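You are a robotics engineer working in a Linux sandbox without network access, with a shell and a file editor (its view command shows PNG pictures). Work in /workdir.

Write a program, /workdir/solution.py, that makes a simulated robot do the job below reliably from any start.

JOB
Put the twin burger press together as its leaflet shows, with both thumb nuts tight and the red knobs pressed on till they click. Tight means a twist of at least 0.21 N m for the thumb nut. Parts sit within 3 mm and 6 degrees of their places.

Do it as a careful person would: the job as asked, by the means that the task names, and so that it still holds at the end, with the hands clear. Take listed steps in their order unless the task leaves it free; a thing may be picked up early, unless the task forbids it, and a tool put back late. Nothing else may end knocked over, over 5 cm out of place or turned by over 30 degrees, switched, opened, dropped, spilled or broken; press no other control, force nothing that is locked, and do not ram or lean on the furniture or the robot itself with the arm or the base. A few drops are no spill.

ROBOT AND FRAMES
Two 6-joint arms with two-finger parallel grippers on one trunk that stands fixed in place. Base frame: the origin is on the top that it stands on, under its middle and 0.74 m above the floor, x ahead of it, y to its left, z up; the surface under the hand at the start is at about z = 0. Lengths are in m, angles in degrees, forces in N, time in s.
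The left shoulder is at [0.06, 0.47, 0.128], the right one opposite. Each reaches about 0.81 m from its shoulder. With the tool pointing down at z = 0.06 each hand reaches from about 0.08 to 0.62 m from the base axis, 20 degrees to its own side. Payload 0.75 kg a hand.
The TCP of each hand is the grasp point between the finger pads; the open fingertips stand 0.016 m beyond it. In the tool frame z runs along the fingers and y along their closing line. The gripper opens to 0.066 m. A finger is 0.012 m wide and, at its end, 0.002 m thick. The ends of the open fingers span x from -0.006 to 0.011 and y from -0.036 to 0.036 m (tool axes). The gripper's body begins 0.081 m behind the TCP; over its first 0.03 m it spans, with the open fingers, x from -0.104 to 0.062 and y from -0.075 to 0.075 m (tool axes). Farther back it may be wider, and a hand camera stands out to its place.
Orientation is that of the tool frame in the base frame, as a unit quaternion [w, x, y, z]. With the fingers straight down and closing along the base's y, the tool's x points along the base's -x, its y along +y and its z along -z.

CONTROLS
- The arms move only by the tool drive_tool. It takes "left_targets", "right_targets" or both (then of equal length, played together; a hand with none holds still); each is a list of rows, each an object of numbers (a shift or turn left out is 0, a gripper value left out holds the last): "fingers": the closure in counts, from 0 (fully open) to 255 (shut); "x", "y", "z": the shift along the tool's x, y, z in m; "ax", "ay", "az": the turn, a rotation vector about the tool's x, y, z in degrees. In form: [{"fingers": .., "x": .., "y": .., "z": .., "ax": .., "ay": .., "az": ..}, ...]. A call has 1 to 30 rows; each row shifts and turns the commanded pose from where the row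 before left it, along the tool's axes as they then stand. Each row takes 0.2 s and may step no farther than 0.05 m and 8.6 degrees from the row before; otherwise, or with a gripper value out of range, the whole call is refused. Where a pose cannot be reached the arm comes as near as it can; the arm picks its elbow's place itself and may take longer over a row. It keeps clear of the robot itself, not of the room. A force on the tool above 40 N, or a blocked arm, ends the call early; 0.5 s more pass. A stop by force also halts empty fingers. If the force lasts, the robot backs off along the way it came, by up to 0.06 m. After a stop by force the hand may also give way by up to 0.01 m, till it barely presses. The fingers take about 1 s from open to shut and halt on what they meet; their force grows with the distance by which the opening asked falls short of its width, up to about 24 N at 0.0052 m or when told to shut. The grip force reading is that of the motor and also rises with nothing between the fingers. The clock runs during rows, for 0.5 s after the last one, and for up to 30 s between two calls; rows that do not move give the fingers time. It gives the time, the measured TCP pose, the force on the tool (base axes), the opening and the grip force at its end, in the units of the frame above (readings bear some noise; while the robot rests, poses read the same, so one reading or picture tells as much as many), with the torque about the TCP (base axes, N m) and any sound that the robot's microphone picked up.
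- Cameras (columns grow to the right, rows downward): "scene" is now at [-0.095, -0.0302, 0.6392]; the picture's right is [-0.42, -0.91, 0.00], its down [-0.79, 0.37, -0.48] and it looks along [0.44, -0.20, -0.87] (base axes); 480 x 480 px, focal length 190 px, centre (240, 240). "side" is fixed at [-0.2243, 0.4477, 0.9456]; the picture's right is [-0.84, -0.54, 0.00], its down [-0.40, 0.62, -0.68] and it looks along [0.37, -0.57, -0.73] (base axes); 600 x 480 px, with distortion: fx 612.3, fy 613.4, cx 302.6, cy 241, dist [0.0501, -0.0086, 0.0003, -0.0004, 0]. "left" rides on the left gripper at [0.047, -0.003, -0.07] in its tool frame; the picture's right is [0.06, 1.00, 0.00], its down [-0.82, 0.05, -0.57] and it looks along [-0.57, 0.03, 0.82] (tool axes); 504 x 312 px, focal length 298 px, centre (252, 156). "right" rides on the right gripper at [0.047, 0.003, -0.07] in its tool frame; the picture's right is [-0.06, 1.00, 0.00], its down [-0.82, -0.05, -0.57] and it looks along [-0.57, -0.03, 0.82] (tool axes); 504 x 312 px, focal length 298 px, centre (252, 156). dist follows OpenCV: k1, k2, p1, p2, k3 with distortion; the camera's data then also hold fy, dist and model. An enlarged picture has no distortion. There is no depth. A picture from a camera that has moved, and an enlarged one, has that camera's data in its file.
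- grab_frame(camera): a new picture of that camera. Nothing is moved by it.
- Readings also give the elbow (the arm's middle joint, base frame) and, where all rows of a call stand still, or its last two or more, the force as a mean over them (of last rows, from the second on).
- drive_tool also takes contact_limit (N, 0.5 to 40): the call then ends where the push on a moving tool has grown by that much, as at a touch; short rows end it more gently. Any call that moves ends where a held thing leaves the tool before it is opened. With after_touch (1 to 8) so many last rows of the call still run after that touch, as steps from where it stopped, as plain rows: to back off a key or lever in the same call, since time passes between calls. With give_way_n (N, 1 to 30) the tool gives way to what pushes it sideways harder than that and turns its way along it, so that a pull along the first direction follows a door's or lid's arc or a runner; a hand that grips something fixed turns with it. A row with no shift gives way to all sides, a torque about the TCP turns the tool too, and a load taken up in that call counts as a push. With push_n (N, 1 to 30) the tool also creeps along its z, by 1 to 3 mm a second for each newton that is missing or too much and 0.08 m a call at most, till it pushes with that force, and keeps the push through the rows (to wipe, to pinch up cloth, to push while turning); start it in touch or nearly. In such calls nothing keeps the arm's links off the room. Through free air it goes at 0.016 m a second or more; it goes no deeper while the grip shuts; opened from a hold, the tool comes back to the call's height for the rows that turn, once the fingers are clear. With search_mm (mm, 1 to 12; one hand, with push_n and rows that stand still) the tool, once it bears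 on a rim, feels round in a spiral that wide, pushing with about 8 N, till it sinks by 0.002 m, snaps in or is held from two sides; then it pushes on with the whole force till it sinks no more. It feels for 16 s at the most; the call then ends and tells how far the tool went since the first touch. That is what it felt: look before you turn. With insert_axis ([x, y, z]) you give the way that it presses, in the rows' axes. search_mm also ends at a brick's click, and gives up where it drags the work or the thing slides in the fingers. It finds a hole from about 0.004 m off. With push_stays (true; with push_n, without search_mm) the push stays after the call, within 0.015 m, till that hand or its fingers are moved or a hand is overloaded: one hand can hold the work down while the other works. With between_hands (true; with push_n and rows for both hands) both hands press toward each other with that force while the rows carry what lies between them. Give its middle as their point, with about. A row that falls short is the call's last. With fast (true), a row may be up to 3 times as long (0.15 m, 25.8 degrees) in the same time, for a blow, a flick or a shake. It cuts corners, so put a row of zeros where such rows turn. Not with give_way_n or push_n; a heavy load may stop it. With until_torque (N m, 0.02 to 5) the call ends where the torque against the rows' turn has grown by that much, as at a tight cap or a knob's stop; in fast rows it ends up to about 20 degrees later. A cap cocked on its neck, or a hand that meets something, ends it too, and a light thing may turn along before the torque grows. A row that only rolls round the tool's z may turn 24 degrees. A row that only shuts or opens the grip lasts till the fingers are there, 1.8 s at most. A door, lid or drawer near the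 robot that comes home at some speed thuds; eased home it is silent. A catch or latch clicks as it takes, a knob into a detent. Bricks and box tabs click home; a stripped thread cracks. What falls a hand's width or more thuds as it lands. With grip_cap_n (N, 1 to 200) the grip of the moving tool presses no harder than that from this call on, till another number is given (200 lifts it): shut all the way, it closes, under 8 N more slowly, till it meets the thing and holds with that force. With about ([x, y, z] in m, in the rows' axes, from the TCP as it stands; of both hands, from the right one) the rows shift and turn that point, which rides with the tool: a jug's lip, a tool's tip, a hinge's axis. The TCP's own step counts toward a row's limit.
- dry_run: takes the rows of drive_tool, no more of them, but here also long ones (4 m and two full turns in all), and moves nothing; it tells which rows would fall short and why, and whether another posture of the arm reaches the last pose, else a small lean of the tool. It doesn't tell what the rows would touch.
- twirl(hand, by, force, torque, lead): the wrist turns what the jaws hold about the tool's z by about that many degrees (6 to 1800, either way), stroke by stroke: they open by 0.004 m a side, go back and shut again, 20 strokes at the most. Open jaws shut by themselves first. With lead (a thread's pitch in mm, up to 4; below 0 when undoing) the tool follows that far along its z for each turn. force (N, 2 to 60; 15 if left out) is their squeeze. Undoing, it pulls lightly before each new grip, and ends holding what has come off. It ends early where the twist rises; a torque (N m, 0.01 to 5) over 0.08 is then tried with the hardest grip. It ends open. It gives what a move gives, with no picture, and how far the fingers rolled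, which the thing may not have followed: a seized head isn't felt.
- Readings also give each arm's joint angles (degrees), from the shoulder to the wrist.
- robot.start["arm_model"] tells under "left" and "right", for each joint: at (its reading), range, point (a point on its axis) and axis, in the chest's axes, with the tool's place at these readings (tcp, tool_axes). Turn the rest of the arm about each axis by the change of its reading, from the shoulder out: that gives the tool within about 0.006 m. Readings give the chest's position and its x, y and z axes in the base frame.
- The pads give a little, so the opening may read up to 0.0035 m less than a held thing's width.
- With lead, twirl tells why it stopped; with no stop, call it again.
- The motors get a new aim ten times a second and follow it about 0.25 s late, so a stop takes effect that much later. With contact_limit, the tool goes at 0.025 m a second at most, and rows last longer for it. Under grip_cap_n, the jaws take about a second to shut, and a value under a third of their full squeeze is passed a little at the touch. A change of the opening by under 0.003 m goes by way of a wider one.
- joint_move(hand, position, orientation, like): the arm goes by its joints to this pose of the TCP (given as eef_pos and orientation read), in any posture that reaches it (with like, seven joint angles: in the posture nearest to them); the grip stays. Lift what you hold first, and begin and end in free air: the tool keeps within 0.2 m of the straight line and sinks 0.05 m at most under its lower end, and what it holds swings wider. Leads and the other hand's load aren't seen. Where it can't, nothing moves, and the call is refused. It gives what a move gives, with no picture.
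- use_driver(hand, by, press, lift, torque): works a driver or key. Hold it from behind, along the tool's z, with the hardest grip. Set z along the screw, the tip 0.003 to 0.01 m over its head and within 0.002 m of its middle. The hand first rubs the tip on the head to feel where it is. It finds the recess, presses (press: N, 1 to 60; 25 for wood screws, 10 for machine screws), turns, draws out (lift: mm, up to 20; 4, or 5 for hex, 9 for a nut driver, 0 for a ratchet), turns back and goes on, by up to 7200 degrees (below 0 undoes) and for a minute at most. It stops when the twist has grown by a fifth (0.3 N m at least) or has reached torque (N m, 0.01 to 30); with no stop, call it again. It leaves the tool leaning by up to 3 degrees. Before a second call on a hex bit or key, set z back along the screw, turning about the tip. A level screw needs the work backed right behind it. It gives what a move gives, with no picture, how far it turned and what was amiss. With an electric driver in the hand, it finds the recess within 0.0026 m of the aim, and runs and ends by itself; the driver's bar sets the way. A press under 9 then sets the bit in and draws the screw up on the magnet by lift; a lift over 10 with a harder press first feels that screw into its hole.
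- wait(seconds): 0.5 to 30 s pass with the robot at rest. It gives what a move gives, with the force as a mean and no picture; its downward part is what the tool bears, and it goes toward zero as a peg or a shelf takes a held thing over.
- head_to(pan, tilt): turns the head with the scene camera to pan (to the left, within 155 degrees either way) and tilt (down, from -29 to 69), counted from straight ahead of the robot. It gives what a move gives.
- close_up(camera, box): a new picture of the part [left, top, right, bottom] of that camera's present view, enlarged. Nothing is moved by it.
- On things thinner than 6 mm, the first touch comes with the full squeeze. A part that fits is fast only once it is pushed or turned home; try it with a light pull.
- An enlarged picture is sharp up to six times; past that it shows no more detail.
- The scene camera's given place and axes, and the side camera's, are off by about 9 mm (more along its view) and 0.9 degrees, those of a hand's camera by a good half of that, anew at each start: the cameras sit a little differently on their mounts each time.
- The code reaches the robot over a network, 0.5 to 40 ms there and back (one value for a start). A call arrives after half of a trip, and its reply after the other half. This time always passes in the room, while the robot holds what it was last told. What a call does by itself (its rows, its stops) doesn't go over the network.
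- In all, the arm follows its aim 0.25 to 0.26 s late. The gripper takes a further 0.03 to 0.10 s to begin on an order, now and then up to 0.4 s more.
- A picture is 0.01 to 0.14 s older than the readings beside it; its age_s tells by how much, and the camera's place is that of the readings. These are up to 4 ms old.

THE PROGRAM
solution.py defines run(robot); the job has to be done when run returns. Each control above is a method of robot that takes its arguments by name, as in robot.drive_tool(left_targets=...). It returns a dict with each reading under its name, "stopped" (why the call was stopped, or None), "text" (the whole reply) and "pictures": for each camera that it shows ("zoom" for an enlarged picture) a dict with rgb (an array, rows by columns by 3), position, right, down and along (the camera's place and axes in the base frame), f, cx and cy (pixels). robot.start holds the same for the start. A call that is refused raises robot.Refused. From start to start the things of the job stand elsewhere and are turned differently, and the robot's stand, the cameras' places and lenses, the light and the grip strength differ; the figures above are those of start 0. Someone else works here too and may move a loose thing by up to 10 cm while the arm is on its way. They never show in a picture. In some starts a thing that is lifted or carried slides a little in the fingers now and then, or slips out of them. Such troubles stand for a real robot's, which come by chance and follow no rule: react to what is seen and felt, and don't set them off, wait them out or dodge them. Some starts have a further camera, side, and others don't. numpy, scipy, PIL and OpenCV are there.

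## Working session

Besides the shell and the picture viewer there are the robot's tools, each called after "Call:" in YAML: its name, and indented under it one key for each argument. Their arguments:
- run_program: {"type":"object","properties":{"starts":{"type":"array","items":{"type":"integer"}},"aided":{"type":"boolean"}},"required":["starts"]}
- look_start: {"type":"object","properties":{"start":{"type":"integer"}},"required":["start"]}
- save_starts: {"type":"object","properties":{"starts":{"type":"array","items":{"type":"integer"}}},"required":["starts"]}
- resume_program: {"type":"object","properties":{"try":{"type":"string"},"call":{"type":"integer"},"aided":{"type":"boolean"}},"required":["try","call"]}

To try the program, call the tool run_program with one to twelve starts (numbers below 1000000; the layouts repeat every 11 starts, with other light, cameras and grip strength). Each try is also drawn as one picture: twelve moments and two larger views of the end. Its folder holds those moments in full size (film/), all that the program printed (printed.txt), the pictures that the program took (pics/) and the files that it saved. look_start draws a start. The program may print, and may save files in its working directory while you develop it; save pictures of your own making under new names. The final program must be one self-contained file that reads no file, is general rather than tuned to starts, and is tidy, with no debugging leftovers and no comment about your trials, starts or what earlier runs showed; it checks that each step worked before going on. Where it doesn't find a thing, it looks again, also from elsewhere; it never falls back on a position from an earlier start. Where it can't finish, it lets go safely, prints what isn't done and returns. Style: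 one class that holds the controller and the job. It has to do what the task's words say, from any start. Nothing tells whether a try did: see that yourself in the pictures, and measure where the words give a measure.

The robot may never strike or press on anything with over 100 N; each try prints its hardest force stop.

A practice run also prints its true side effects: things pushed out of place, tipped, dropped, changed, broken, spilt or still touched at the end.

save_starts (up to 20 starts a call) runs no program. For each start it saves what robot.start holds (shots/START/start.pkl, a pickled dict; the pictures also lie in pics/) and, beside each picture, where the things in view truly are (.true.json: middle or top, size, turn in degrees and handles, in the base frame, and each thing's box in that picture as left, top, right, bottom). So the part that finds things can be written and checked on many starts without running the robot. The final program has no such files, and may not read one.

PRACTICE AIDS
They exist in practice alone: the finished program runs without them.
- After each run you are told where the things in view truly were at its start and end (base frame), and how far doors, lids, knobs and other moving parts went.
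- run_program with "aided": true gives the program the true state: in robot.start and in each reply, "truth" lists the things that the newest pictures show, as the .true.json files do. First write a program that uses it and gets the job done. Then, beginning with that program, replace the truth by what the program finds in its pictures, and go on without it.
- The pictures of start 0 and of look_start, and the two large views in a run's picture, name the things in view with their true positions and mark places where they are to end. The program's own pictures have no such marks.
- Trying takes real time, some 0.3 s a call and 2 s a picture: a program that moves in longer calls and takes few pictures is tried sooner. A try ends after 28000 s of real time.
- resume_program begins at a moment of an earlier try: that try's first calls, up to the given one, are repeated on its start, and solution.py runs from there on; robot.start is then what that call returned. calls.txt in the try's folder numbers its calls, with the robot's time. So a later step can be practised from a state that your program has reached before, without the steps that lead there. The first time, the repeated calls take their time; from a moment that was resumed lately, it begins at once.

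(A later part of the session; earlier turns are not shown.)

Call:
run_program:
  starts: [78,79,80,81,82,83,84,85,86,87,88]

```text
start 78: the program ran to its end; ended at 1210 s after 1117 calls; force stops 0; side effects: none; picture: runs/060_start78/film.png
truly, at the start (base frame, m): press base middle [0.26, -0.176, 0.051], turned -92.0 degrees; press bridge middle [0.058, -0.16, 0.005], turned 148.0 degrees; mould ring middle [0.278, 0.097, 0.016], turned 138.0 degrees; mould disc middle [0.385, 0.095, 0.005], turned -8.0 degrees; press plunger middle [0.173, -0.36, 0.047], turned 40.0 degrees; mould ring middle [0.397, -0.037, 0.016], turned 97.0 degrees; mould disc middle [0.191, 0.076, 0.005], turned -98.0 degrees; press plunger middle [0.231, -0.479, 0.047], turned -174.0 degrees; thumb nut middle [0.047, -0.338, 0.008], turned -101.0 degrees; push knob middle [0.301, -0.332, 0.013], turned -109.0 degrees; thumb nut middle [0.347, -0.194, 0.008], turned 27.0 degrees; push knob middle [0.352, -0.465, 0.013], turned 35.0 degrees; pump spout middle [0.259, 0.178, 0.011], turned -90.0 degrees; pump spout middle [0.369, 0.178, 0.011], turned -90.0 degrees; pump barrel middle [0.321, 0.265, 0.067], turned 90.0 degrees; pump plunger middle [0.273, 0.265, 0.061], turned 90.0 degrees
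truly, at the end (base frame, m): press base middle [0.259, -0.176, 0.051], turned -92.0 degrees; press bridge middle [0.26, -0.175, 0.085], turned 88.0 degrees; mould ring middle [0.261, -0.14, 0.033], turned 124.0 degrees; mould disc middle [0.26, -0.141, 0.022], turned -100.0 degrees; press plunger middle [0.261, -0.139, 0.074], turned 128.0 degrees; mould ring middle [0.259, -0.212, 0.033], turned 96.0 degrees; mould disc middle [0.259, -0.213, 0.022], turned -105.0 degrees; press plunger middle [0.259, -0.212, 0.074], turned -137.0 degrees; thumb nut middle [0.257, -0.264, 0.097], turned -146.0 degrees; push knob middle [0.261, -0.139, 0.125], turned -171.0 degrees; thumb nut middle [0.261, -0.088, 0.097], turned -102.0 degrees; push knob middle [0.259, -0.212, 0.125], turned 102.0 degrees; pump stand middle [0.283, 0.41, 0.02], turned -90.0 degrees; pump barrel middle [0.321, 0.265, 0.067], turned 90.0 degrees; pump barrel middle [0.369, 0.265, 0.067], turned 90.0 degrees; pump plunger middle [0.273, 0.265, 0.061], turned 90.0 degrees
Setback with a plunger: the plunger is not where it was.
Not fitted: plunger.

start 79: the program ran to its end; ended at 1287 s after 1083 calls; force stops 1, the hardest at 40 N; side effects: none; picture: runs/060_start79/film.png
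truly, at the start (base frame, m): press base middle [0.34, -0.202, 0.051], turned 96.0 degrees; press bridge middle [0.037, -0.3, 0.005], turned 86.0 degrees; mould ring middle [0.149, -0.043, 0.016], turned -151.0 degrees; mould disc middle [0.224, -0.186, 0.005], turned -105.0 degrees; press plunger middle [0.16, -0.573, 0.047], turned -58.0 degrees; mould ring middle [0.22, 0.054, 0.016], turned -176.0 degrees; mould disc middle [0.394, 0.007, 0.005], turned -170.0 degrees; press plunger middle [0.165, -0.402, 0.047], turned 108.0 degrees; thumb nut middle [0.486, -0.439, 0.008], turned -6.0 degrees; push knob middle [0.2, -0.334, 0.013], turned -147.0 degrees; thumb nut middle [0.39, -0.478, 0.008], turned -165.0 degrees; push knob middle [0.326, -0.507, 0.013], turned 119.0 degrees; ketchup jar middle [0.24, 0.515, 0.053], turned -86.0 degrees; pump stand middle [0.333, 0.36, 0.02], turned -90.0 degrees; pump barrel middle [0.419, 0.215, 0.067], turned 90.0 degrees; pump barrel middle [0.371, 0.215, 0.067], turned 90.0 degrees
truly, at the end (base frame, m): press base middle [0.338, -0.203, 0.051], turned 96.0 degrees; press bridge middle [0.338, -0.203, 0.085], turned 96.0 degrees; mould ring middle [0.342, -0.239, 0.033], turned -176.0 degrees; mould disc middle [0.342, -0.238, 0.022], turned -111.0 degrees; press plunger middle [0.342, -0.238, 0.074], turned 59.0 degrees; mould ring middle [0.334, -0.166, 0.033], turned 68.0 degrees; mould disc middle [0.334, -0.166, 0.022], turned -104.0 degrees; press plunger middle [0.334, -0.166, 0.074], turned 4.0 degrees; thumb nut middle [0.328, -0.115, 0.097], turned -14.0 degrees; push knob middle [0.334, -0.166, 0.125], turned 109.0 degrees; thumb nut middle [0.348, -0.29, 0.097], turned -111.0 degrees; push knob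 middle [0.342, -0.238, 0.125], turned -155.0 degrees; pump stand middle [0.333, 0.36, 0.02], turned -90.0 degrees; pump barrel middle [0.419, 0.215, 0.067], turned 90.0 degrees; pump barrel middle [0.371, 0.215, 0.067], turned 90.0 degrees; drip pan middle [0.216, 0.36, 0.008], turned -92.0 degrees
Setback with a disc: the arm stopped: stopped in row 9 (right hand): the held thing left the tool; the commanded pose is now the measured one.
Setback with a plunger: the arm stopped: stopped in row 3 (right hand): the force on the tool passed its limit at 40 N (the readings are from after the stop); the commanded pose is now the measured one.
Setback with a nut: the arm stopped: stopped in row 11 (right hand): the held thing left the tool; the commanded pose is now the measured one.
The press is put together.

start 80: the program ran to its end; ended at 1314 s after 1073 calls; force stops 0; side effects: none; picture: runs/060_start80/film.png
truly, at the start (base frame, m): press base middle [0.239, -0.25, 0.051], turned -85.0 degrees; press bridge middle [0.316, 0.026, 0.005], turned -33.0 degrees; mould ring middle [0.359, -0.244, 0.016], turned -102.0 degrees; mould disc middle [0.095, 0.016, 0.005], turned 113.0 degrees; press plunger middle [0.268, -0.455, 0.047], turned 170.0 degrees; mould ring middle [0.082, -0.3, 0.016], turned 158.0 degrees; mould disc middle [0.087, -0.132, 0.005], turned 146.0 degrees; press plunger middle [0.375, -0.145, 0.047], turned 161.0 degrees; thumb nut middle [0.184, -0.514, 0.008], turned 81.0 degrees; push knob middle [0.335, -0.368, 0.013], turned -174.0 degrees; thumb nut middle [0.304, -0.531, 0.008], turned 118.0 degrees; push knob middle [0.37, -0.449, 0.013], turned 3.0 degrees; mustard jar middle [0.29, 0.565, 0.053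], turned -93.0 degrees; sauce pump leaflet middle [0.599, 0.41, 0.133], turned -90.0 degrees; pump stand middle [0.283, 0.41, 0.02], turned -90.0 degrees; pump barrel middle [0.369, 0.265, 0.067], turned 90.0 degrees
truly, at the end (base frame, m): press base middle [0.238, -0.25, 0.051], turned -85.0 degrees; press bridge middle [0.238, -0.25, 0.085], turned -85.0 degrees; mould ring middle [0.235, -0.214, 0.033], turned 175.0 degrees; mould disc middle [0.236, -0.215, 0.022], turned -71.0 degrees; press plunger middle [0.242, -0.285, 0.074], turned -153.0 degrees; mould ring middle [0.242, -0.286, 0.033], turned 154.0 degrees; mould disc middle [0.242, -0.286, 0.022], turned 151.0 degrees; press plunger middle [0.236, -0.213, 0.074], turned 47.0 degrees; thumb nut middle [0.23, -0.163, 0.097], turned 56.0 degrees; push knob middle [0.236, -0.213, 0.125], turned 103.0 degrees; thumb nut middle [0.246, -0.338, 0.097], turned 39.0 degrees; push knob middle [0.371, -0.449, 0.013], turned -43.0 degrees; sauce pump leaflet middle [0.599, 0.41, 0.133], turned -90.0 degrees; pump stand middle [0.283, 0.41, 0.02], turned -90.0 degrees; pump barrel middle [0.369, 0.265, 0.067], turned 90.0 degrees; pump barrel middle [0.321, 0.265, 0.067], turned 90.0 degrees
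Setback with a ring: the ring is not where it was.
Setback with a knob: there is no room to put the knob in.
Setback with a knob: there is no room to put the knob in.
Setback with a knob: there is no room to put the knob in.
Setback with a knob: there is no room to put the knob in.
Setback with a knob: there is no room to put the knob in.
Setback with a knob: there is no room to put the knob in.
Setback with a knob: there is no room to put the knob in.
Setback with a knob: there is no room to put the knob in.
Setback with a knob: there is no room to put the knob in.
Giving up: the knob could not be fitted.
Not fitted: knob.

start 81: the program ran to its end; ended at 1033 s after 833 calls; force stops 0; side effects: none; picture: runs/060_start81/film.png
truly, at the start (base frame, m): press base middle [0.192, -0.173, 0.051], turned -17.0 degrees; press bridge middle [0.398, -0.017, 0.005], turned -87.0 degrees; mould ring middle [0.356, -0.303, 0.016], turned 26.0 degrees; mould disc middle [0.32, 0.099, 0.005], turned 172.0 degrees; press plunger middle [0.212, -0.021, 0.047], turned -147.0 degrees; mould ring middle [0.328, 0.001, 0.016], turned -100.0 degrees; mould disc middle [0.22, 0.095, 0.005], turned 48.0 degrees; press plunger middle [0.107, -0.301, 0.047], turned -123.0 degrees; thumb nut middle [0.005, -0.355, 0.008], turned -100.0 degrees; push knob middle [0.495, -0.429, 0.013], turned -101.0 degrees; thumb nut middle [0.323, -0.485, 0.008], turned -39.0 degrees; push knob middle [0.198, -0.426, 0.013], turned -134.0 degrees; mustard jar middle [0.34, 0.565, 0.053], turned -93.0 degrees; pump stand middle [0.333, 0.41, 0.02], turned -90.0 degrees; ketchup jar middle [0.24, 0.565, 0.053], turned -86.0 degrees; pump barrel middle [0.419, 0.265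, 0.067], turned 90.0 degrees
truly, at the end (base frame, m): press base middle [0.191, -0.175, 0.051], turned -16.0 degrees; press bridge middle [0.19, -0.175, 0.085], turned 164.0 degrees; mould ring middle [0.226, -0.185, 0.033], turned 119.0 degrees; mould disc middle [0.156, -0.166, 0.022], turned 91.0 degrees; press plunger middle [0.226, -0.184, 0.074], turned -74.0 degrees; mould ring middle [0.157, -0.165, 0.033], turned -136.0 degrees; mould disc middle [0.226, -0.184, 0.022], turned 26.0 degrees; press plunger middle [0.156, -0.164, 0.074], turned -30.0 degrees; thumb nut middle [0.107, -0.15, 0.097], turned 125.0 degrees; push knob middle [0.226, -0.184, 0.125], turned 123.0 degrees; thumb nut middle [0.276, -0.199, 0.097], turned 95.0 degrees; push knob middle [0.156, -0.164, 0.125], turned -160.0 degrees; mustard jar middle [0.34, 0.565, 0.053], turned -93.0 degrees; pump stand middle [0.333, 0.41, 0.02], turned -90.0 degrees; ketchup jar middle [0.24, 0.565, 0.053], turned -86.0 degrees; pump barrel middle [0.419, 0.265, 0.067], turned 90.0 degrees
The press is put together.

start 82: the program ran to its end; ended at 1035 s after 840 calls; force stops 0; side effects: none; picture: runs/060_start82/film.png
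truly, at the start (base frame, m): press base middle [0.223, -0.216, 0.051], turned -5.0 degrees; press bridge middle [0.408, -0.284, 0.005], turned -75.0 degrees; mould ring middle [0.074, -0.094, 0.016], turned 93.0 degrees; mould disc middle [0.195, 0.071, 0.005], turned 80.0 degrees; press plunger middle [0.148, -0.379, 0.047], turned -83.0 degrees; mould ring middle [0.24, -0.064, 0.016], turned -153.0 degrees; mould disc middle [0.396, -0.114, 0.005], turned 85.0 degrees; press plunger middle [0.387, -0.47, 0.047], turned 87.0 degrees; thumb nut middle [0.234, -0.309, 0.008], turned 92.0 degrees; push knob middle [0.195, -0.507, 0.013], turned -141.0 degrees; thumb nut middle [0.255, -0.419, 0.008], turned 137.0 degrees; push knob middle [0.405, -0.585, 0.013], turned -40.0 degrees; mustard jar middle [0.34, 0.515, 0.053], turned -93.0 degrees; pump stand middle [0.333, 0.36, 0.02], turned -90.0 degrees; ketchup jar middle [0.24, 0.515, 0.053], turned -86.0 degrees; pump barrel middle [0.419, 0.215, 0.067], turned 90.0 degrees
truly, at the end (base frame, m): press base middle [0.223, -0.217, 0.051], turned -6.0 degrees; press bridge middle [0.222, -0.216, 0.085], turned 174.0 degrees; mould ring middle [0.187, -0.213, 0.033], turned 105.0 degrees; mould disc middle [0.259, -0.221, 0.022], turned 4.0 degrees; press plunger middle [0.187, -0.212, 0.074], turned -112.0 degrees; mould ring middle [0.259, -0.221, 0.033], turned -91.0 degrees; mould disc middle [0.187, -0.212, 0.022], turned 58.0 degrees; press plunger middle [0.259, -0.22, 0.074], turned -122.0 degrees; thumb nut middle [0.135, -0.208, 0.097], turned 118.0 degrees; push knob middle [0.187, -0.212, 0.125], turned -111.0 degrees; thumb nut middle [0.31, -0.227, 0.097], turned -157.0 degrees; push knob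 middle [0.259, -0.22, 0.125], turned -9.0 degrees; mustard jar middle [0.34, 0.515, 0.053], turned -93.0 degrees; pump stand middle [0.333, 0.36, 0.02], turned -90.0 degrees; ketchup jar middle [0.24, 0.515, 0.053], turned -86.0 degrees; pump barrel middle [0.419, 0.215, 0.067], turned 90.0 degrees
Setback with a disc: the disc is not where it was.
The press is put together.

start 83: the program ran to its end; ended at 1037 s after 828 calls; force stops 0; side effects: none; picture: runs/060_start83/film.png
truly, at the start (base frame, m): press base middle [0.303, -0.265, 0.051], turned -93.0 degrees; press bridge middle [0.212, -0.268, 0.005], turned -89.0 degrees; mould ring middle [0.319, -0.104, 0.016], turned 90.0 degrees; mould disc middle [0.289, -0.005, 0.005], turned 26.0 degrees; press plunger middle [0.311, -0.502, 0.047], turned 116.0 degrees; mould ring middle [0.101, -0.288, 0.016], turned 144.0 degrees; mould disc middle [0.15, 0.115, 0.005], turned -43.0 degrees; press plunger middle [0.158, -0.548, 0.047], turned -123.0 degrees; thumb nut middle [0.401, -0.219, 0.008], turned -122.0 degrees; push knob middle [0.399, -0.364, 0.013], turned 172.0 degrees; thumb nut middle [0.361, -0.42, 0.008], turned -23.0 degrees; push knob middle [0.499, -0.457, 0.013], turned 34.0 degrees; mustard jar middle [0.34, 0.515, 0.053], turned -93.0 degrees; pump stand middle [0.333, 0.36, 0.02], turned -90.0 degrees; ketchup jar middle [0.24, 0.515, 0.053], turned -86.0 degrees; screw collar middle [0.325, 0.603, 0.009], turned 90.0 degrees
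truly, at the end (base frame, m): press base middle [0.303, -0.264, 0.051], turned -93.0 degrees; press bridge middle [0.304, -0.264, 0.085], turned -93.0 degrees; mould ring middle [0.302, -0.3, 0.033], turned 87.0 degrees; mould disc middle [0.302, -0.299, 0.022], turned -2.0 degrees; press plunger middle [0.306, -0.228, 0.074], turned 54.0 degrees; mould ring middle [0.306, -0.228, 0.033], turned 13.0 degrees; mould disc middle [0.306, -0.229, 0.022], turned 167.0 degrees; press plunger middle [0.302, -0.3, 0.074], turned -15.0 degrees; thumb nut middle [0.308, -0.177, 0.097], turned 108.0 degrees; push knob middle [0.306, -0.228, 0.125], turned 80.0 degrees; thumb nut middle [0.298, -0.352, 0.097], turned -4.0 degrees; push knob middle [0.302, -0.3, 0.125], turned 102.0 degrees; mustard jar middle [0.34, 0.515, 0.053], turned -93.0 degrees; pump stand middle [0.333, 0.36, 0.02], turned -90.0 degrees; ketchup jar middle [0.24, 0.515, 0.053], turned -86.0 degrees; screw collar middle [0.325, 0.603, 0.009], turned 90.0 degrees
Setback with a plunger: the fingers met something at the plunger.
Setback with a plunger: the fingers met something at the plunger.
The press is put together.

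start 84: the program ran to its end; ended at 986 s after 813 calls; force stops 0; side effects: none; picture: runs/060_start84/film.png
truly, at the start (base frame, m): press base middle [0.306, -0.248, 0.051], turned -95.0 degrees; press bridge middle [0.203, -0.233, 0.005], turned -88.0 degrees; mould ring middle [0.071, -0.191, 0.016], turned 72.0 degrees; mould disc middle [0.234, -0.063, 0.005], turned 45.0 degrees; press plunger middle [0.517, -0.5, 0.047], turned 49.0 degrees; mould ring middle [0.415, -0.185, 0.016], turned -125.0 degrees; mould disc middle [0.358, 0.071, 0.005], turned 88.0 degrees; press plunger middle [0.421, -0.475, 0.047], turned 48.0 degrees; thumb nut middle [0.219, -0.429, 0.008], turned 157.0 degrees; push knob middle [0.415, -0.279, 0.013], turned 158.0 degrees; thumb nut middle [0.43, -0.342, 0.008], turned -112.0 degrees; push knob middle [0.248, -0.572, 0.013], turned -147.0 degrees; mustard jar middle [0.34, 0.515, 0.053], turned -93.0 degrees; pump stand middle [0.333, 0.36, 0.02], turned -90.0 degrees; ketchup jar middle [0.24, 0.515, 0.053], turned -86.0 degrees; pump barrel middle [0.419, 0.215, 0.067], turned 90.0 degrees
truly, at the end (base frame, m): press base middle [0.303, -0.248, 0.051], turned -94.0 degrees; press bridge middle [0.304, -0.248, 0.085], turned -94.0 degrees; mould ring middle [0.307, -0.212, 0.033], turned -71.0 degrees; mould disc middle [0.303, -0.285, 0.022], turned 21.0 degrees; press plunger middle [0.302, -0.284, 0.074], turned 134.0 degrees; mould ring middle [0.302, -0.284, 0.033], turned -119.0 degrees; press plunger middle [0.307, -0.212, 0.074], turned -28.0 degrees; thumb nut middle [0.298, -0.336, 0.097], turned -128.0 degrees; push knob middle [0.307, -0.212, 0.125], turned 52.0 degrees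; thumb nut middle [0.309, -0.16, 0.097], turned 115.0 degrees; push knob middle [0.302, -0.284, 0.125], turned -142.0 degrees; mustard jar middle [0.34, 0.515, 0.053], turned -93.0 degrees; pump stand middle [0.333, 0.36, 0.02], turned -90.0 degrees; ketchup jar middle [0.24, 0.515, 0.053], turned -86.0 degrees; pump barrel middle [0.419, 0.215, 0.067], turned 90.0 degrees; pump barrel middle [0.371, 0.215, 0.067], turned 90.0 degrees
The press is put together.

start 85: the program ran to its end; ended at 985 s after 788 calls; force stops 0; side effects: none; picture: runs/060_start85/film.png
truly, at the start (base frame, m): press base middle [0.211, -0.104, 0.051], turned 1.0 degrees; press bridge middle [0.085, -0.288, 0.005], turned 87.0 degrees; mould ring middle [0.39, -0.023, 0.016], turned -26.0 degrees; mould disc middle [0.432, -0.178, 0.005], turned 141.0 degrees; press plunger middle [0.312, -0.355, 0.047], turned 84.0 degrees; mould ring middle [0.437, -0.334, 0.016], turned 105.0 degrees; mould disc middle [0.297, 0.008, 0.005], turned 84.0 degrees; press plunger middle [0.23, -0.541, 0.047], turned -53.0 degrees; thumb nut middle [0.457, -0.443, 0.008], turned -173.0 degrees; push knob middle [0.184, -0.352, 0.013], turned 67.0 degrees; thumb nut middle [0.201, -0.442, 0.008], turned 54.0 degrees; push knob middle [0.3, -0.28, 0.013], turned -126.0 degrees; mustard jar middle [0.34, 0.515, 0.053], turned -93.0 degrees; pump stand middle [0.333, 0.36, 0.02], turned -90.0 degrees; ketchup jar middle [0.24, 0.515, 0.053], turned -86.0 degrees; pump barrel middle [0.419, 0.215, 0.067], turned 90.0 degrees
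truly, at the end (base frame, m): press base middle [0.212, -0.108, 0.051], turned 0.0 degrees; press bridge middle [0.211, -0.108, 0.085], turned 0.0 degrees; mould ring middle [0.176, -0.108, 0.033], turned -36.0 degrees; mould disc middle [0.247, -0.108, 0.022], turned -83.0 degrees; press plunger middle [0.176, -0.108, 0.074], turned 83.0 degrees; mould ring middle [0.248, -0.107, 0.033], turned -136.0 degrees; mould disc middle [0.176, -0.107, 0.022], turned 153.0 degrees; press plunger middle [0.248, -0.108, 0.074], turned 126.0 degrees; thumb nut middle [0.3, -0.108, 0.097], turned 47.0 degrees; push knob middle [0.248, -0.108, 0.125], turned -133.0 degrees; thumb nut middle [0.124, -0.108, 0.097], turned 36.0 degrees; push knob middle [0.176, -0.108, 0.125], turned -147.0 degrees; mustard jar middle [0.34, 0.515, 0.053], turned -93.0 degrees; pump stand middle [0.333, 0.36, 0.02], turned -90.0 degrees; ketchup jar middle [0.24, 0.515, 0.053], turned -86.0 degrees; pump barrel middle [0.419, 0.215, 0.067], turned 90.0 degrees
Setback with a ring: the ring is not where it was.
The press is put together.

start 86: the program ran to its end; ended at 940 s after 772 calls; force stops 0; side effects: none; picture: runs/060_start86/film.png
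truly, at the start (base frame, m): press base middle [0.333, -0.275, 0.051], turned -86.0 degrees; press bridge middle [0.093, -0.167, 0.005], turned 143.0 degrees; mould ring middle [0.515, 0.013, 0.016], turned 21.0 degrees; mould disc middle [0.311, 0.075, 0.005], turned -96.0 degrees; press plunger middle [0.224, -0.427, 0.047], turned 34.0 degrees; mould ring middle [0.288, -0.062, 0.016], turned 100.0 degrees; mould disc middle [0.125, -0.038, 0.005], turned -168.0 degrees; press plunger middle [0.392, -0.506, 0.047], turned 88.0 degrees; thumb nut middle [0.266, -0.514, 0.008], turned 14.0 degrees; push knob middle [0.158, -0.295, 0.013], turned -99.0 degrees; thumb nut middle [0.244, -0.353, 0.008], turned -115.0 degrees; push knob middle [0.378, -0.429, 0.013], turned -95.0 degrees; pump stand middle [0.332, 0.41, 0.02], turned -90.0 degrees; pump barrel middle [0.419, 0.265, 0.067], turned 90.0 degrees; pump barrel middle [0.371, 0.265, 0.067], turned 90.0 degrees; pump plunger middle [0.323, 0.265, 0.061], turned 90.0 degrees
truly, at the end (base frame, m): press base middle [0.328, -0.276, 0.051], turned -86.0 degrees; press bridge middle [0.328, -0.275, 0.085], turned 94.0 degrees; mould ring middle [0.326, -0.239, 0.033], turned -55.0 degrees; mould disc middle [0.327, -0.24, 0.022], turned -123.0 degrees; press plunger middle [0.326, -0.239, 0.074], turned -41.0 degrees; mould ring middle [0.331, -0.311, 0.033], turned 94.0 degrees; mould disc middle [0.331, -0.312, 0.022], turned -132.0 degrees; press plunger middle [0.331, -0.311, 0.074], turned 134.0 degrees; thumb nut middle [0.335, -0.363, 0.097], turned 18.0 degrees; push knob middle [0.326, -0.239, 0.125], turned 136.0 degrees; thumb nut middle [0.321, -0.188, 0.097], turned 12.0 degrees; push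 knob middle [0.331, -0.311, 0.125], turned -9.0 degrees; pump stand middle [0.332, 0.41, 0.02], turned -90.0 degrees; pump barrel middle [0.419, 0.265, 0.067], turned 90.0 degrees; pump barrel middle [0.371, 0.265, 0.067], turned 90.0 degrees; pump plunger middle [0.323, 0.265, 0.061], turned 90.0 degrees
The press is put together.

start 87: the program ran to its end; ended at 1060 s after 851 calls; force stops 0; side effects: none; picture: runs/060_start87/film.png
truly, at the start (base frame, m): press base middle [0.252, -0.171, 0.051], turned -92.0 degrees; press bridge middle [0.147, -0.105, 0.005], turned 84.0 degrees; mould ring middle [0.355, -0.075, 0.016], turned -170.0 degrees; mould disc middle [0.092, 0.12, 0.005], turned 26.0 degrees; press plunger middle [0.195, -0.537, 0.047], turned 153.0 degrees; mould ring middle [0.37, -0.266, 0.016], turned -102.0 degrees; mould disc middle [0.059, -0.254, 0.005], turned 1.0 degrees; press plunger middle [0.379, -0.415, 0.047], turned -69.0 degrees; thumb nut middle [0.207, -0.35, 0.008], turned 175.0 degrees; push knob middle [0.357, -0.524, 0.013], turned -105.0 degrees; thumb nut middle [0.19, -0.454, 0.008], turned -88.0 degrees; push knob middle [0.459, -0.457, 0.013], turned 162.0 degrees; mustard jar middle [0.29, 0.565, 0.053], turned -93.0 degrees; sauce pump leaflet middle [0.599, 0.41, 0.133], turned -90.0 degrees; pump stand middle [0.283, 0.41, 0.02], turned -90.0 degrees; pump barrel middle [0.369, 0.265, 0.067], turned 90.0 degrees
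truly, at the end (base frame, m): press base middle [0.252, -0.171, 0.051], turned -91.0 degrees; press bridge middle [0.253, -0.17, 0.085], turned 89.0 degrees; mould ring middle [0.254, -0.135, 0.033], turned 88.0 degrees; mould disc middle [0.254, -0.135, 0.022], turned -140.0 degrees; press plunger middle [0.253, -0.206, 0.074], turned -139.0 degrees; mould ring middle [0.252, -0.207, 0.033], turned -85.0 degrees; mould disc middle [0.251, -0.207, 0.022], turned -40.0 degrees; press plunger middle [0.254, -0.134, 0.074], turned -151.0 degrees; thumb nut middle [0.253, -0.083, 0.097], turned 106.0 degrees; push knob middle [0.253, -0.206, 0.125], turned -97.0 degrees; thumb nut middle [0.251, -0.259, 0.097], turned -82.0 degrees; push knob middle [0.254, -0.134, 0.125], turned 92.0 degrees; mustard jar middle [0.29, 0.565, 0.053], turned -93.0 degrees; sauce pump leaflet middle [0.599, 0.41, 0.133], turned -90.0 degrees; pump stand middle [0.283, 0.41, 0.02], turned -90.0 degrees; pump barrel middle [0.369, 0.265, 0.067], turned 90.0 degrees
The press is put together.

start 88: the program ran to its end; ended at 1071 s after 877 calls; force stops 0; side effects: none; picture: runs/060_start88/film.png
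truly, at the start (base frame, m): press base middle [0.265, -0.21, 0.051], turned -90.0 degrees; press bridge middle [0.089, -0.279, 0.005], turned -180.0 degrees; mould ring middle [0.319, 0.08, 0.016], turned -7.0 degrees; mould disc middle [0.33, -0.006, 0.005], turned 10.0 degrees; press plunger middle [0.136, -0.077, 0.047], turned 132.0 degrees; mould ring middle [0.159, 0.114, 0.016], turned -7.0 degrees; mould disc middle [0.109, -0.2, 0.005], turned -34.0 degrees; press plunger middle [0.235, -0.411, 0.047], turned -27.0 degrees; thumb nut middle [0.318, -0.45, 0.008], turned -168.0 degrees; push knob middle [0.382, -0.3, 0.013], turned -65.0 degrees; thumb nut middle [0.036, -0.345, 0.008], turned -17.0 degrees; push knob middle [0.403, -0.405, 0.013], turned 122.0 degrees; mustard jar middle [0.29, 0.565, 0.053], turned -93.0 degrees; pump stand middle [0.283, 0.41, 0.02], turned -90.0 degrees; sauce pump leaflet middle [0.599, 0.41, 0.133], turned -90.0 degrees; pump barrel middle [0.369, 0.265, 0.067], turned 90.0 degrees
truly, at the end (base frame, m): press base middle [0.262, -0.211, 0.051], turned -91.0 degrees; press bridge middle [0.263, -0.212, 0.085], turned -91.0 degrees; mould ring middle [0.262, -0.247, 0.033], turned 53.0 degrees; mould disc middle [0.263, -0.176, 0.022], turned 85.0 degrees; press plunger middle [0.264, -0.175, 0.074], turned -20.0 degrees; mould ring middle [0.263, -0.175, 0.033], turned -28.0 degrees; mould disc middle [0.261, -0.247, 0.022], turned -45.0 degrees; press plunger middle [0.262, -0.247, 0.074], turned 22.0 degrees; thumb nut middle [0.261, -0.299, 0.097], turned -129.0 degrees; push knob middle [0.264, -0.175, 0.125], turned -172.0 degrees; thumb nut middle [0.263, -0.123, 0.097], turned 115.0 degrees; push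 knob middle [0.262, -0.247, 0.125], turned 142.0 degrees; mustard jar middle [0.29, 0.565, 0.053], turned -93.0 degrees; pump stand middle [0.283, 0.41, 0.02], turned -90.0 degrees; sauce pump leaflet middle [0.599, 0.41, 0.133], turned -90.0 degrees; pump barrel middle [0.369, 0.265, 0.067], turned 90.0 degrees
Setback with a plunger: the arm stopped: stopped in row 9 (right hand): the held thing left the tool; the commanded pose is now the measured one.
The press is put together.
```

View /workdir/runs/060_start80/film.png

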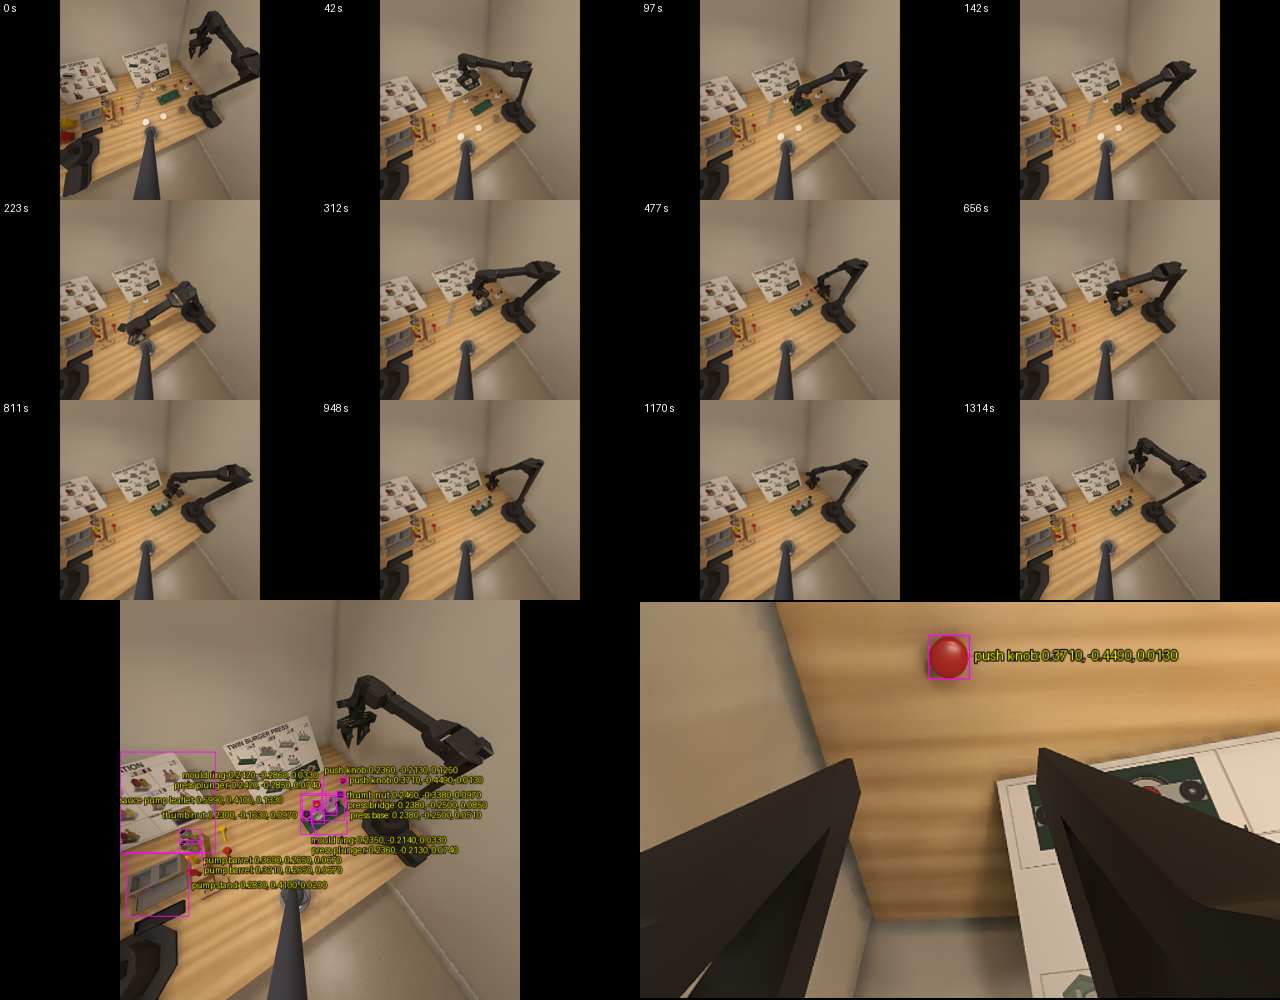

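```bash
cd /workdir && sed -n 264,447p src/e_job.py
```

```text
                              [self.distance_to_things(outline + way).min() / 0.01 for way in ways])
            self.slide(tools[room.clip(None, 1).argmax()], 0.004)

    def take(self, part):
        self.reach_for(part)
        self.close_on(part)
        self.draw_out(part)
        self.lift_to(self.where("hand") @ pose(-0.03 * EZ))
        self.watch(part)

    def track(self, pictures, part):
        """Measures how the hand holds a part, even if it has slid or swung; tells whether it could."""
        if self.follow_up(pictures, part, STEADY, SLID) or self.follow_up(pictures, part, ASKEW):
            return True
        pivot = self.where("hand") @ pose(PINCH)
        frames = [pose(-drop * EZ) @ pivot @ pose(turn=swing * DEG * EY) @ inverse(pivot) @ self.where(part)
                  for drop in (0, 0.01, 0.02, 0.03, 0.04) for swing in range(-60, 61, 20)]
        share, frame = self.try_poses(pictures, part, frames, ASKEW)
        if share > 0.65:
            self.put(part, "hand", frame, SLID)
        return share > 0.65 and self.follow_up(pictures, part, STEADY)

    def watch(self, part, *others):
        """Makes sure of the held part; gives pictures that show the others too."""
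        pictures = self.hand_pictures(part, *others)
        if self.opening() < 3 * MM:
            raise RuntimeError(f"the {part.kind} has slipped out")
        if not self.track(pictures, part):
            raise RuntimeError(f"the {part.kind} has shifted in the fingers")
        return pictures

    def held_badly(self, part, slack):
        """Whether the part sits in the fingers so that they cannot bring it to its place."""
        grip, (aside, _, tips) = HANDLING[part.kind].grip, apply(inverse(part.pose), PINCH) / MM
        misplaced = {"ring": tips < 0.6 * grip, "disc": tips < 0.6 * grip, "plunger": tips > ROD_END - 5,
                     "bridge": abs(aside) > 22 or abs(part.pose[1, 2]) > np.sin(12 * DEG)}
        return misplaced.get(part.kind) or self.leans_too_far(part, self.slant(part.pose), slack)

    def tool_for(self, part, frame):
        """The tool pose that puts the held part at this pose, turned about its axis as little as may be."""
        spin = heading((inverse(frame) @ self.where(part))[:3, 0])
        if part.kind == "bridge":
            spin = np.pi * np.round(spin / np.pi)
        return frame @ pose(turn=spin * EZ) @ inverse(part.pose)

    def release_for(self, part, frame, rise):
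        """The best tool pose in which to set the held part at this pose, coming down from rise above it."""
        spins = np.array([0, np.pi]) if part.kind == "bridge" else np.arange(0, 360, 10) * DEG
        tools = np.array([frame @ pose(turn=spin * EZ) @ inverse(part.pose) for spin in spins])
        inward = unit((self.where(self.base)[:3, 3] - frame[:3, 3]) * [1, 1, 0]) * (part.kind != "bridge")
        costs = 0.2 * abs(solve_arm(tools)[:, 5]) + 0.6 * tools[:, :3, 0] @ inward
        return self.choose(tools, costs, self.gape(part, 12), rise * EZ)

    def let_go(self, part, carrier):
        frame = self.where(part)
        self.relax()
        self.grip(self.gape(part, HANDLING[part.kind].slack))
        self.put(part, carrier, frame, (1, 1, 1, 1))

    def free_spots(self):
        """The most open places on the table near the hand."""
        spots = np.array([FOOT_PLACE + radius * np.array([np.cos(angle), np.sin(angle), 0]) + 0.01 * EZ
                          for radius in np.arange(0.26, 0.5, 0.025) for angle in np.arange(-10, 96, 5) * DEG])
        free = np.minimum(self.distance_to_things(spots), self.distance_to_room(spots))
        costs = 2 * np.linalg.norm(spots - self.where("hand")[:3, 3], axis=1) - 30 * free.clip(None, 0.08)
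        return [(spots[index], costs[index]) for index in np.argsort(costs)[:16]]

    @staticmethod
    def grounded(part, tool):
        """The tool pose, shifted up or down till the held part or the fingertips are on the table."""
        tips = apply(tool, FINGER[1:3] * MM) - MM * EZ
        return pose(-np.vstack([apply(tool @ part.pose, part.shape.hull), tips])[:, 2].min() * EZ) @ tool

    def set_aside(self, part):
        """Sets the held part down on a free spot, as nearly upright as the hand can bring it."""
        slant = self.slant(part.pose)
        leans = {np.clip(slant, -most, most) for most in np.arange(24, 61, 6) * DEG}
        options = list(itertools.product(self.free_spots(), np.arange(0, 360, 30) * DEG, leans))
        tools = np.array([self.grounded(part, pointing(spot, yaw, lean, PINCH)) for (spot, _), yaw, lean in options])
        costs = np.array([cost + 6 * abs(slant - lean) for (_, cost), _, lean in options])
        turns = abs(solve_arm(tools) - self.posture())[:, 5]
        tool = self.choose(tools, costs + 0.1 * turns, self.gape(part, 12), 0.04 * EZ, load=part)
        if tool is None:
            raise RuntimeError(f"there is no room to set the {part.kind} down")
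        self.travel(pose(0.025 * EZ) @ tool)
        self.track(self.hand_pictures(part), part)
        self.creep(self.grounded(part, tool), 0.006)
        frame = self.grounded(part, self.where("hand")) @ part.pose
        self.let_go(part, None)
        self.back_off()
        self.lay(part, frame)
        if frame[2, 2] < np.cos(12 * DEG):
            self.forget(part)
            self.grip(OPEN)
            self.examine(part, apply(frame, body_of(part.shape)[0]))

    def lies_awkwardly(self, bridge):
        """Whether the bridge is rolled too far onto an edge, or lies where the hand has too little room for it."""
        frame, tool, gape = self.where(bridge), self.grasp_for(bridge), self.gape(bridge)
        roll, height = abs(frame[2, 1]), apply(frame, body_of(bridge.shape)[0])[2]
        return (roll > np.sin(35 * DEG) or height - roll * gape / 2 < 3 * MM
                or tool is None or self.clearance(solve_arm(tool), gape, [bridge]) < 0.3)

    def draw_clear(self, bridge):
        """Sets the shut fingertips on the bridge and draws it toward open table, which also lays it flat."""
        frame = self.where(bridge)
        hull, along = apply(frame, bridge.shape.hull), frame[:3, 0]
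        ways = np.array([pose(turn=yaw * EZ)[:3, 0] for yaw in np.arange(0, 360, 15) * DEG])
        path = hull + np.linspace(0.25, 1, 4)[:, None, None, None] * PULL * ways[:, None]
        gaps = np.minimum(self.distance_to_things(path, [bridge]), self.distance_to_room(path))
        pull = pose(PULL * ways[(np.exp(-gaps / 0.02).max(2).mean(0) - 0.3 * abs(ways @ frame[:3, 2])).argmin()])
        top = np.average(hull, 0, np.exp(hull @ (EZ - along[2] * along) / (1.5 * MM)))
        options = list(itertools.product((0, 0.06, -0.06), np.arange(0, 360, 20) * DEG, np.arange(-30, 31, 10) * DEG))
        tools = [pointing(top + shift * along, yaw, lean, PINCH) for shift, yaw, lean in options]
        self.grip(0)
        tool = self.choose(tools, np.abs(options) @ [20, 0, 2], 0, 0.04 * EZ, [bridge])
        if tool is None or not self.travel(pose(0.03 * EZ) @ tool, 0) or self.creep(tool, 0.008) > 8 * MM:
            raise RuntimeError("the fingers do not get at the bridge")
        self.put(bridge, None, pull @ frame, SLID)
        self.forget(bridge)
        self.drive([STILL] * 3 + self.rows(tool, blend(tool, pull @ tool, 15)), push_n=TOUCH)
        self.back_off(top[2] + 0.03)
        self.grip(OPEN)
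        self.search()

    def take_well(self, part):
        """Takes a part, and sets it down and takes it again till it is held upright and firmly."""
        for _ in range(5):
            if part.pose is None:
                raise RuntimeError(f"the {part.kind} is not where it was left")
            if part.carrier != "hand":
                if part.kind == "bridge" and self.lies_awkwardly(part):
                    self.draw_clear(part)
                    continue
                self.take(part)
            if not self.held_badly(part, 4):
                return
            self.set_aside(part)
        raise RuntimeError(f"the fingers get no good hold of the {part.kind}")

    # ---- putting the press together ----

    def place_of(self, kind, side, height=None):
        """The pose of a part at its place, or over it with its underside at this height in mm."""
        handling = HANDLING[kind]
        height = handling.rest if height is None else height
        return self.where(self.base) @ pose(np.array([handling.pitch * side, 0, height]) * MM)

    def miss(self, part, frame):
        """How far the part is beside and above this pose, and how much it is tilted against it."""
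        local = inverse(frame) @ self.where(part)
        beside = np.hypot(*local[:2, 3]) + (0.088 * abs(local[1, 0]) if part.kind == "bridge" else 0)
        return beside, local[2, 3], np.arccos(min(abs(local[2, 2]), 1))

    def in_place(self, part, side, height=None):
        """Whether the part is at its place, or on its way there and no higher than this."""
        if part.pose is None or self.base.pose is None:
            return False
        beside, above, tilt = self.miss(part, self.place_of(part.kind, side))
        slack = 0 if height is None else height - HANDLING[part.kind].rest
        return beside < 3 * MM and -3 < above / MM < slack + 2 and tilt < 5.5 * DEG

    def on_pin(self, part, side):
        """Whether a nut or a knob has passed over the end of its stud or pin."""
        beside, above, _ = self.miss(part, self.place_of(part.kind, side, HANDLING[part.kind].gates[0]))
        return part.kind in ("nut", "knob") and beside < 6 * MM and -16 * MM < above < -MM

    def mate_of(self, part, side):
        return self.fitted.get((HANDLING[part.kind].mate, side))

    def line_up(self, part, side):
        """Measures the held part, the base and the part that takes it."""
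        mate = self.mate_of(part, side)
        pictures = self.watch(part, *[mate] * (mate is not None))
        if not self.follow_up(pictures, self.base, NUDGED, LYING) and self.samples_in_view(pictures, self.base) > 30:
            self.forget(self.base)
            raise RuntimeError("the base is not where it was")
        if mate is not None and not self.follow_up(pictures, mate, STEADY, SLID) and not self.in_place(mate, side):
            self.put(mate, self.base, self.place_of(mate.kind, side), SEATED)

    def over_place(self, part, side, height, centred=False):
        """The tool pose that holds the part at this height over the part that takes it, or over its place."""
        frame, mate = self.place_of(part.kind, side, height), self.mate_of(part, side)
        if mate is not None and not centred:
```

```bash
cd /workdir && cat src/d_move.py
```

```text
    # ---- keeping clear ----

    def distance_to_things(self, points, ignore=()):
        nearest = np.ones(np.shape(points)[:-1])
        for thing in self.known():
            if thing.carrier == "hand" or any(thing is other for other in ignore):
                continue
            x, y, z = np.moveaxis(apply(inverse(self.where(thing)), points), -1, 0)
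            gaps = [(np.hypot(x - middle, y) - radius, abs(z - (low + high) / 2) - (high - low) / 2)
                    for middle, radius, _, low, high in thing.shape.tubes]
            if thing.shape.slab is not None:
                half_x, half_y, height = thing.shape.slab
                gaps.append((np.maximum(abs(x) - half_x, abs(y) - half_y), abs(z - height / 2) - height / 2))
            for side, up in gaps:
                nearest = np.minimum(nearest, np.hypot(np.maximum(side, 0), np.maximum(up, 0))
                                     + np.minimum(np.maximum(side, up), 0))
        return nearest

    def distance_to_wall(self, points):
        return apply(inverse(self.wall), points)[..., 1]

    def distance_to_room(self, points):
        nearest = self.distance_to_wall(points)
        if self.room is not None:
            cells = np.moveaxis((points - GRID[0, 0]) / VOXEL, -1, 0)
            nearest = np.minimum(nearest, ndimage.map_coordinates(self.room, cells, order=1, mode="nearest"))
        for x, y, radius, height in COLUMNS:
            side = np.hypot(points[..., 0] - x, points[..., 1] - y) - radius
            nearest = np.minimum(nearest, np.maximum(side, points[..., 2] - height))
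        return nearest

    @staticmethod
    def envelope(opening, load):
        """Balls that enclose the hand and its load, and the room that is comfortable for each."""
        balls = [(FINGER_BALLS * MM + [0, opening / 2, 0, 0]) * [1, side, 1, 1] for side in (1, -1)] + [HAND_BALLS * MM]
        comfort = [0.008 if z > -5 else 0.014 for z in FINGER_BALLS[:, 2]] * 2 + [0.022] * len(HAND_BALLS)
        if load is not None:
            balls.append(np.pad(apply(load.pose, load.shape.hull), ((0, 0), (0, 1))))
            comfort += [0.02] * len(load.shape.hull)
        return np.vstack(balls), comfort

    def clearance(self, postures, opening, ignore=(), load=None):
        """The room that the arm has in each of a stack of postures, as a share of what is comfortable."""
        frames, (balls, comfort) = chain(postures), self.envelope(opening, load)
        points = apply(frames[6], balls[:, :3])
        gaps = np.minimum(self.distance_to_things(points, ignore), self.distance_to_room(points)) - balls[:, 3]
        floor = np.where(balls[:, 3] > 0.005, points[..., 2] - balls[:, 3], 1)
        back = (self.distance_to_wall(apply(frames[1], ELBOW_BALLS[:, :3])) - ELBOW_BALLS[:, 3]).min(-1)
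        bounds = np.minimum(postures - LIMITS[0], LIMITS[1] - postures).min(-1) / (3 * DEG)
        return np.minimum.reduce([(np.minimum(gaps, floor) / comfort).min(-1), back / 0.012, bounds])

    def choose(self, tools, costs, opening, retreat, ignore=(), load=None, leeway=6 * MM):
        """The cheapest of these tool poses that the arm has room for, also when backed off by the retreats.

        A pose that the robot refuses makes those like it dearer.
        """
        tools = np.array(tools)
        ways = np.repeat(tools[:, None], 4, 1)
        ways[..., :3, 3] += np.linspace(0, 1, 4)[:, None] * np.reshape(retreat, (-1, 1, 3))
        room = self.clearance(solve_arm(ways), opening, ignore, load).min(1)
        costs = np.where(room > -0.15, costs + 12 * (1 - room.clip(None, 1)) ** 2, np.inf)
        marks = tools[:, :3] @ np.array([[0, 0, -0.2, 1], [0.025, 0, -0.1, 1]]).T
        for _ in range(min(30, np.isfinite(costs).sum())):
            index = costs.argmin()
            if self.reachable(ways[index, ::-1], leeway):
                return tools[index]
            costs += 2 * np.exp(-((marks - marks[index]) ** 2).sum((1, 2)) / 0.04 ** 2)
            costs[index] = np.inf
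        return None

    def reachable(self, tools, leeway):
        """Whether the robot's own guard lets the arm into these poses, and by the leeway beyond the last."""
        beyond = [pose(leeway * (side - EZ / 2)) @ tools[-1] for side in (EX, EY, -EX, -EY)]
        here, postures = self.posture(), solve_arm(np.array([*tools, *beyond])) - self.errors[JOINTS]
        way = chain(np.vstack([np.linspace(here, postures[0], 5)[1:], postures[1:]]))[-1]
        return "fall short" not in self.call("dry_run", right_targets=self.rows(self.aim, way))["text"]

    # ---- moving ----

    @staticmethod
    def rows(start, tools):
        steps = inverse(np.concatenate([[start], tools[:-1]])) @ tools
        return [dict(zip(("x", "y", "z", "ax", "ay", "az"), np.r_[step[:3, 3], turn_of(step) / DEG].tolist()))
                for step in steps]

    def drive(self, rows, **options):
        """Plays rows on the right arm; a call that is cut short is a setback."""
        reply = self.call("drive_tool", right_targets=rows, **options)
        if reply["stopped"] or "out of reach" in reply["text"] or options:
            self.restart_aim()
        if reply["stopped"]:
            raise RuntimeError(f"the arm stopped: {reply['stopped']}")

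    def restart_aim(self):
        self.aim, self.sense, self.lag = self.tool_reading(), np.zeros(6), np.zeros(6)

    def follow(self, postures):
        """Leads the joints through these true postures, each ahead by its friction."""
        postures, aims = np.array(postures) - self.errors[JOINTS], [self.aim]
        for step, posture in zip(np.diff(postures, axis=0, prepend=[self.posture()]), postures):
            self.sense = np.where(abs(step) > 0.02 * DEG, np.sign(step), self.sense)
            aim = chain(posture + self.lag + FRICTION * self.sense)[-1]
            change = inverse(aims[-1]) @ aim
            count = max(np.linalg.norm(change[:3, 3]) / 0.048, np.linalg.norm(turn_of(change)) / (8.4 * DEG))
            aims.extend(blend(aims[-1], aim, int(count) + 1))
        rows, self.aim = self.rows(self.aim, np.array(aims[1:])) + [STILL] * 2, aims[-1]
        for first in range(0, len(rows), 30):
            self.drive(rows[first:first + 30])
        self.lag = np.clip(solve_arm(self.aim) - self.posture() - FRICTION * self.sense, -3 * DEG, 3 * DEG)
        if abs(self.posture() - postures[-1]).max() > 7 * DEG:
            self.restart_aim()
            raise RuntimeError("the arm did not get where it was sent")

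    def relax(self):
        """Stops leading the joints, so that the tool stays where it is even when it is shaken."""
        self.sense = np.zeros(6)
        self.follow([self.posture() + self.errors[JOINTS]])

    def slide(self, tool, step=0.008):
        """Moves the tool straight to a pose, easing in and out."""
        here = self.where("hand")
        change = inverse(here) @ tool
        count = int(max(np.linalg.norm(change[:3, 3]) / step, np.linalg.norm(turn_of(change)) / (4 * DEG))) + 1
        self.follow(solve_arm(blend(here, tool, 2 * count)[[*range(0, 2 * count, 2), -1]]))

    def lift_to(self, tool):
        """Slides to a pose, and again if the tool stays well below it."""
        for _ in range(3):
            self.slide(tool)
            if (tool - self.where("hand"))[2, 3] < 5 * MM:
                break

    def rise(self, height):
        self.lift_to(pose(height * EZ) @ self.where("hand"))

    def back_off(self, height=0.):
        """Lifts the fingertips to this height, and on till the hand and its load are clear of all things."""
        hand, (balls, _) = self.where("hand"), self.envelope(self.opening(), self.held())
        lifts = np.arange(0.01, 0.15, 0.005)
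        points = apply(hand, balls[:, :3]) + lifts[:, None, None] * EZ
        close = (self.distance_to_things(points) - balls[:, 3]).min(1) < 0.02
        self.rise(max(lifts[close].max(initial=lifts[0]), height - apply(hand, PINCH)[2]))

    def pressing(self):
        return self.reading.get("right_mean force", self.reading["right_contact_force"])[2] > TOUCH

    def creep(self, tool, step, up=EZ):
        """Lowers the tool to a pose in short steps, aiming afresh at each, till it is there or bears on something.

        Returns the way that is left.
        """
        gap = (self.where("hand") - tool)[:3, 3] @ up
        for _ in range(int(gap / step) + 5):
            if gap < 0.7 * MM:
                break
            stride = min(gap, step)
            self.slide(pose((gap - stride) * up) @ tool, 0.0025)
            before, gap = gap, (self.where("hand") - tool)[:3, 3] @ up
            if self.pressing() and before - gap < 0.5 * stride:
                break
        return gap

    def way_to(self, tool):
        """The postures of the shortest way to a pose that clears everything, and the least room on that way."""
        ends = np.array([self.where("hand"), tool])
        outward = unit((ends[:, :3, 3] - SHOULDER) * [1, 1, 0])
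        ways, radial = [], (0, 0.08, -0.08)
        for rise, off_wall, *shifts in itertools.product((0, 0.03, 0.06, 0.1, 0.15), (0, 0.06), radial, radial):
            vias = ends.copy()
            vias[:, :3, 3] += outward * np.array(shifts)[:, None] + off_wall * EY
            vias[:, 2, 3] = np.maximum(ends[:, 2, 3], ends[:, 2, 3].mean() + rise if rise else 0)
            ways.append(solve_arm(np.array([ends[0], *vias, ends[1]])))
        ways = np.array(ways)
        legs = np.linspace(ways[:, :-1], ways[:, 1:], 12, axis=2)
        room = self.clearance(legs, self.opening(), load=self.held()).clip(None, 1.5)
        lengths = np.linalg.norm(np.diff(chain(legs)[-1][..., :3, 3], axis=2), axis=-1).sum(2)
        lengths += 0.05 * abs(np.diff(ways[..., 5]))
        crowding = np.maximum(1.5 - room, 0) ** 2 + 30 * np.maximum(0.4 - room, 0) + 200 * np.maximum(-room, 0)
        best = (lengths * (1 + 6 * crowding.mean(2))).sum(1).argmin()
        return ways[best], room[best].min() - min(room[best, 0, 0], 0)

    def travel(self, tool, least_room=-np.inf):
        """Moves to a pose with whatever the hand holds, unless the way has too little room; tells whether it did."""
        way, room = self.way_to(tool)
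        if room < least_room:
            return False
        spans = np.maximum(np.linalg.norm(np.diff(chain(way)[-1][:, :3, 3], axis=0), axis=1) / 0.028,
                           abs(np.diff(way, axis=0)).max(1) / (7 * DEG)) + 1e-6
        marks = np.r_[0, np.cumsum(spans)]
        shares = np.linspace(0, 1, int(marks[-1] * 1.3) + 4)[1:]
        shares = marks[-1] * (shares - 0.1 * np.sin(2 * np.pi * shares))
        self.follow(np.column_stack([np.interp(shares, marks, joint) for joint in way.T]))
        return True

    def trim(self, tool, local, tolerance, lever=0.):
        """Brings the tool's point local over where this pose has it, with the joints that have least friction.

        With a lever, the turn about the upright counts as much as it shifts a point that far out.
        """
        light = [0, 4, 5] if lever else [0, 4]
        for _ in range(7):
            here, slopes = self.hand()
            point = apply(here, local)
            miss = np.r_[(apply(tool, local) - point)[:2], lever * turn_of(tool @ inverse(here))[2]]
            if np.linalg.norm(miss) < tolerance:
                break
            shifts = slopes[:3, light] + np.cross(slopes[3:, light].T, point).T
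            effects, change = np.vstack([shifts[:2], lever * slopes[5, light]]), np.zeros(6)
            change[light] = 0.8 * np.linalg.lstsq(effects, miss, rcond=1e-2)[0]
            change[abs(change) < 0.035 * DEG] = 0
            self.follow([self.posture() + self.errors[JOINTS] + change])

    def roll(self, angle, **options):
        """Turns the wrist alone; gives the twist that then holds against it, or None if that stopped it."""
        count = int(abs(angle) / (23 * DEG)) + 1
        self.aim, self.sense[5] = self.aim @ pose(turn=angle * EZ), np.sign(angle)
        rows = [{"az": angle / DEG / count}] * count + [STILL] * 2
        if self.call("drive_tool", right_targets=rows, **options)["stopped"]:
            return self.restart_aim()
        return -np.sign(angle) * self.tool_reading()[:3, 2] @ self.reading["right_ft_torque"]

    def grip(self, opening):
        self.drive([{"fingers": int(np.clip(255 * (1 - opening / OPEN), 0, 255))}, STILL])

    def opening(self):
        return self.reading["right_grip_width"]
```

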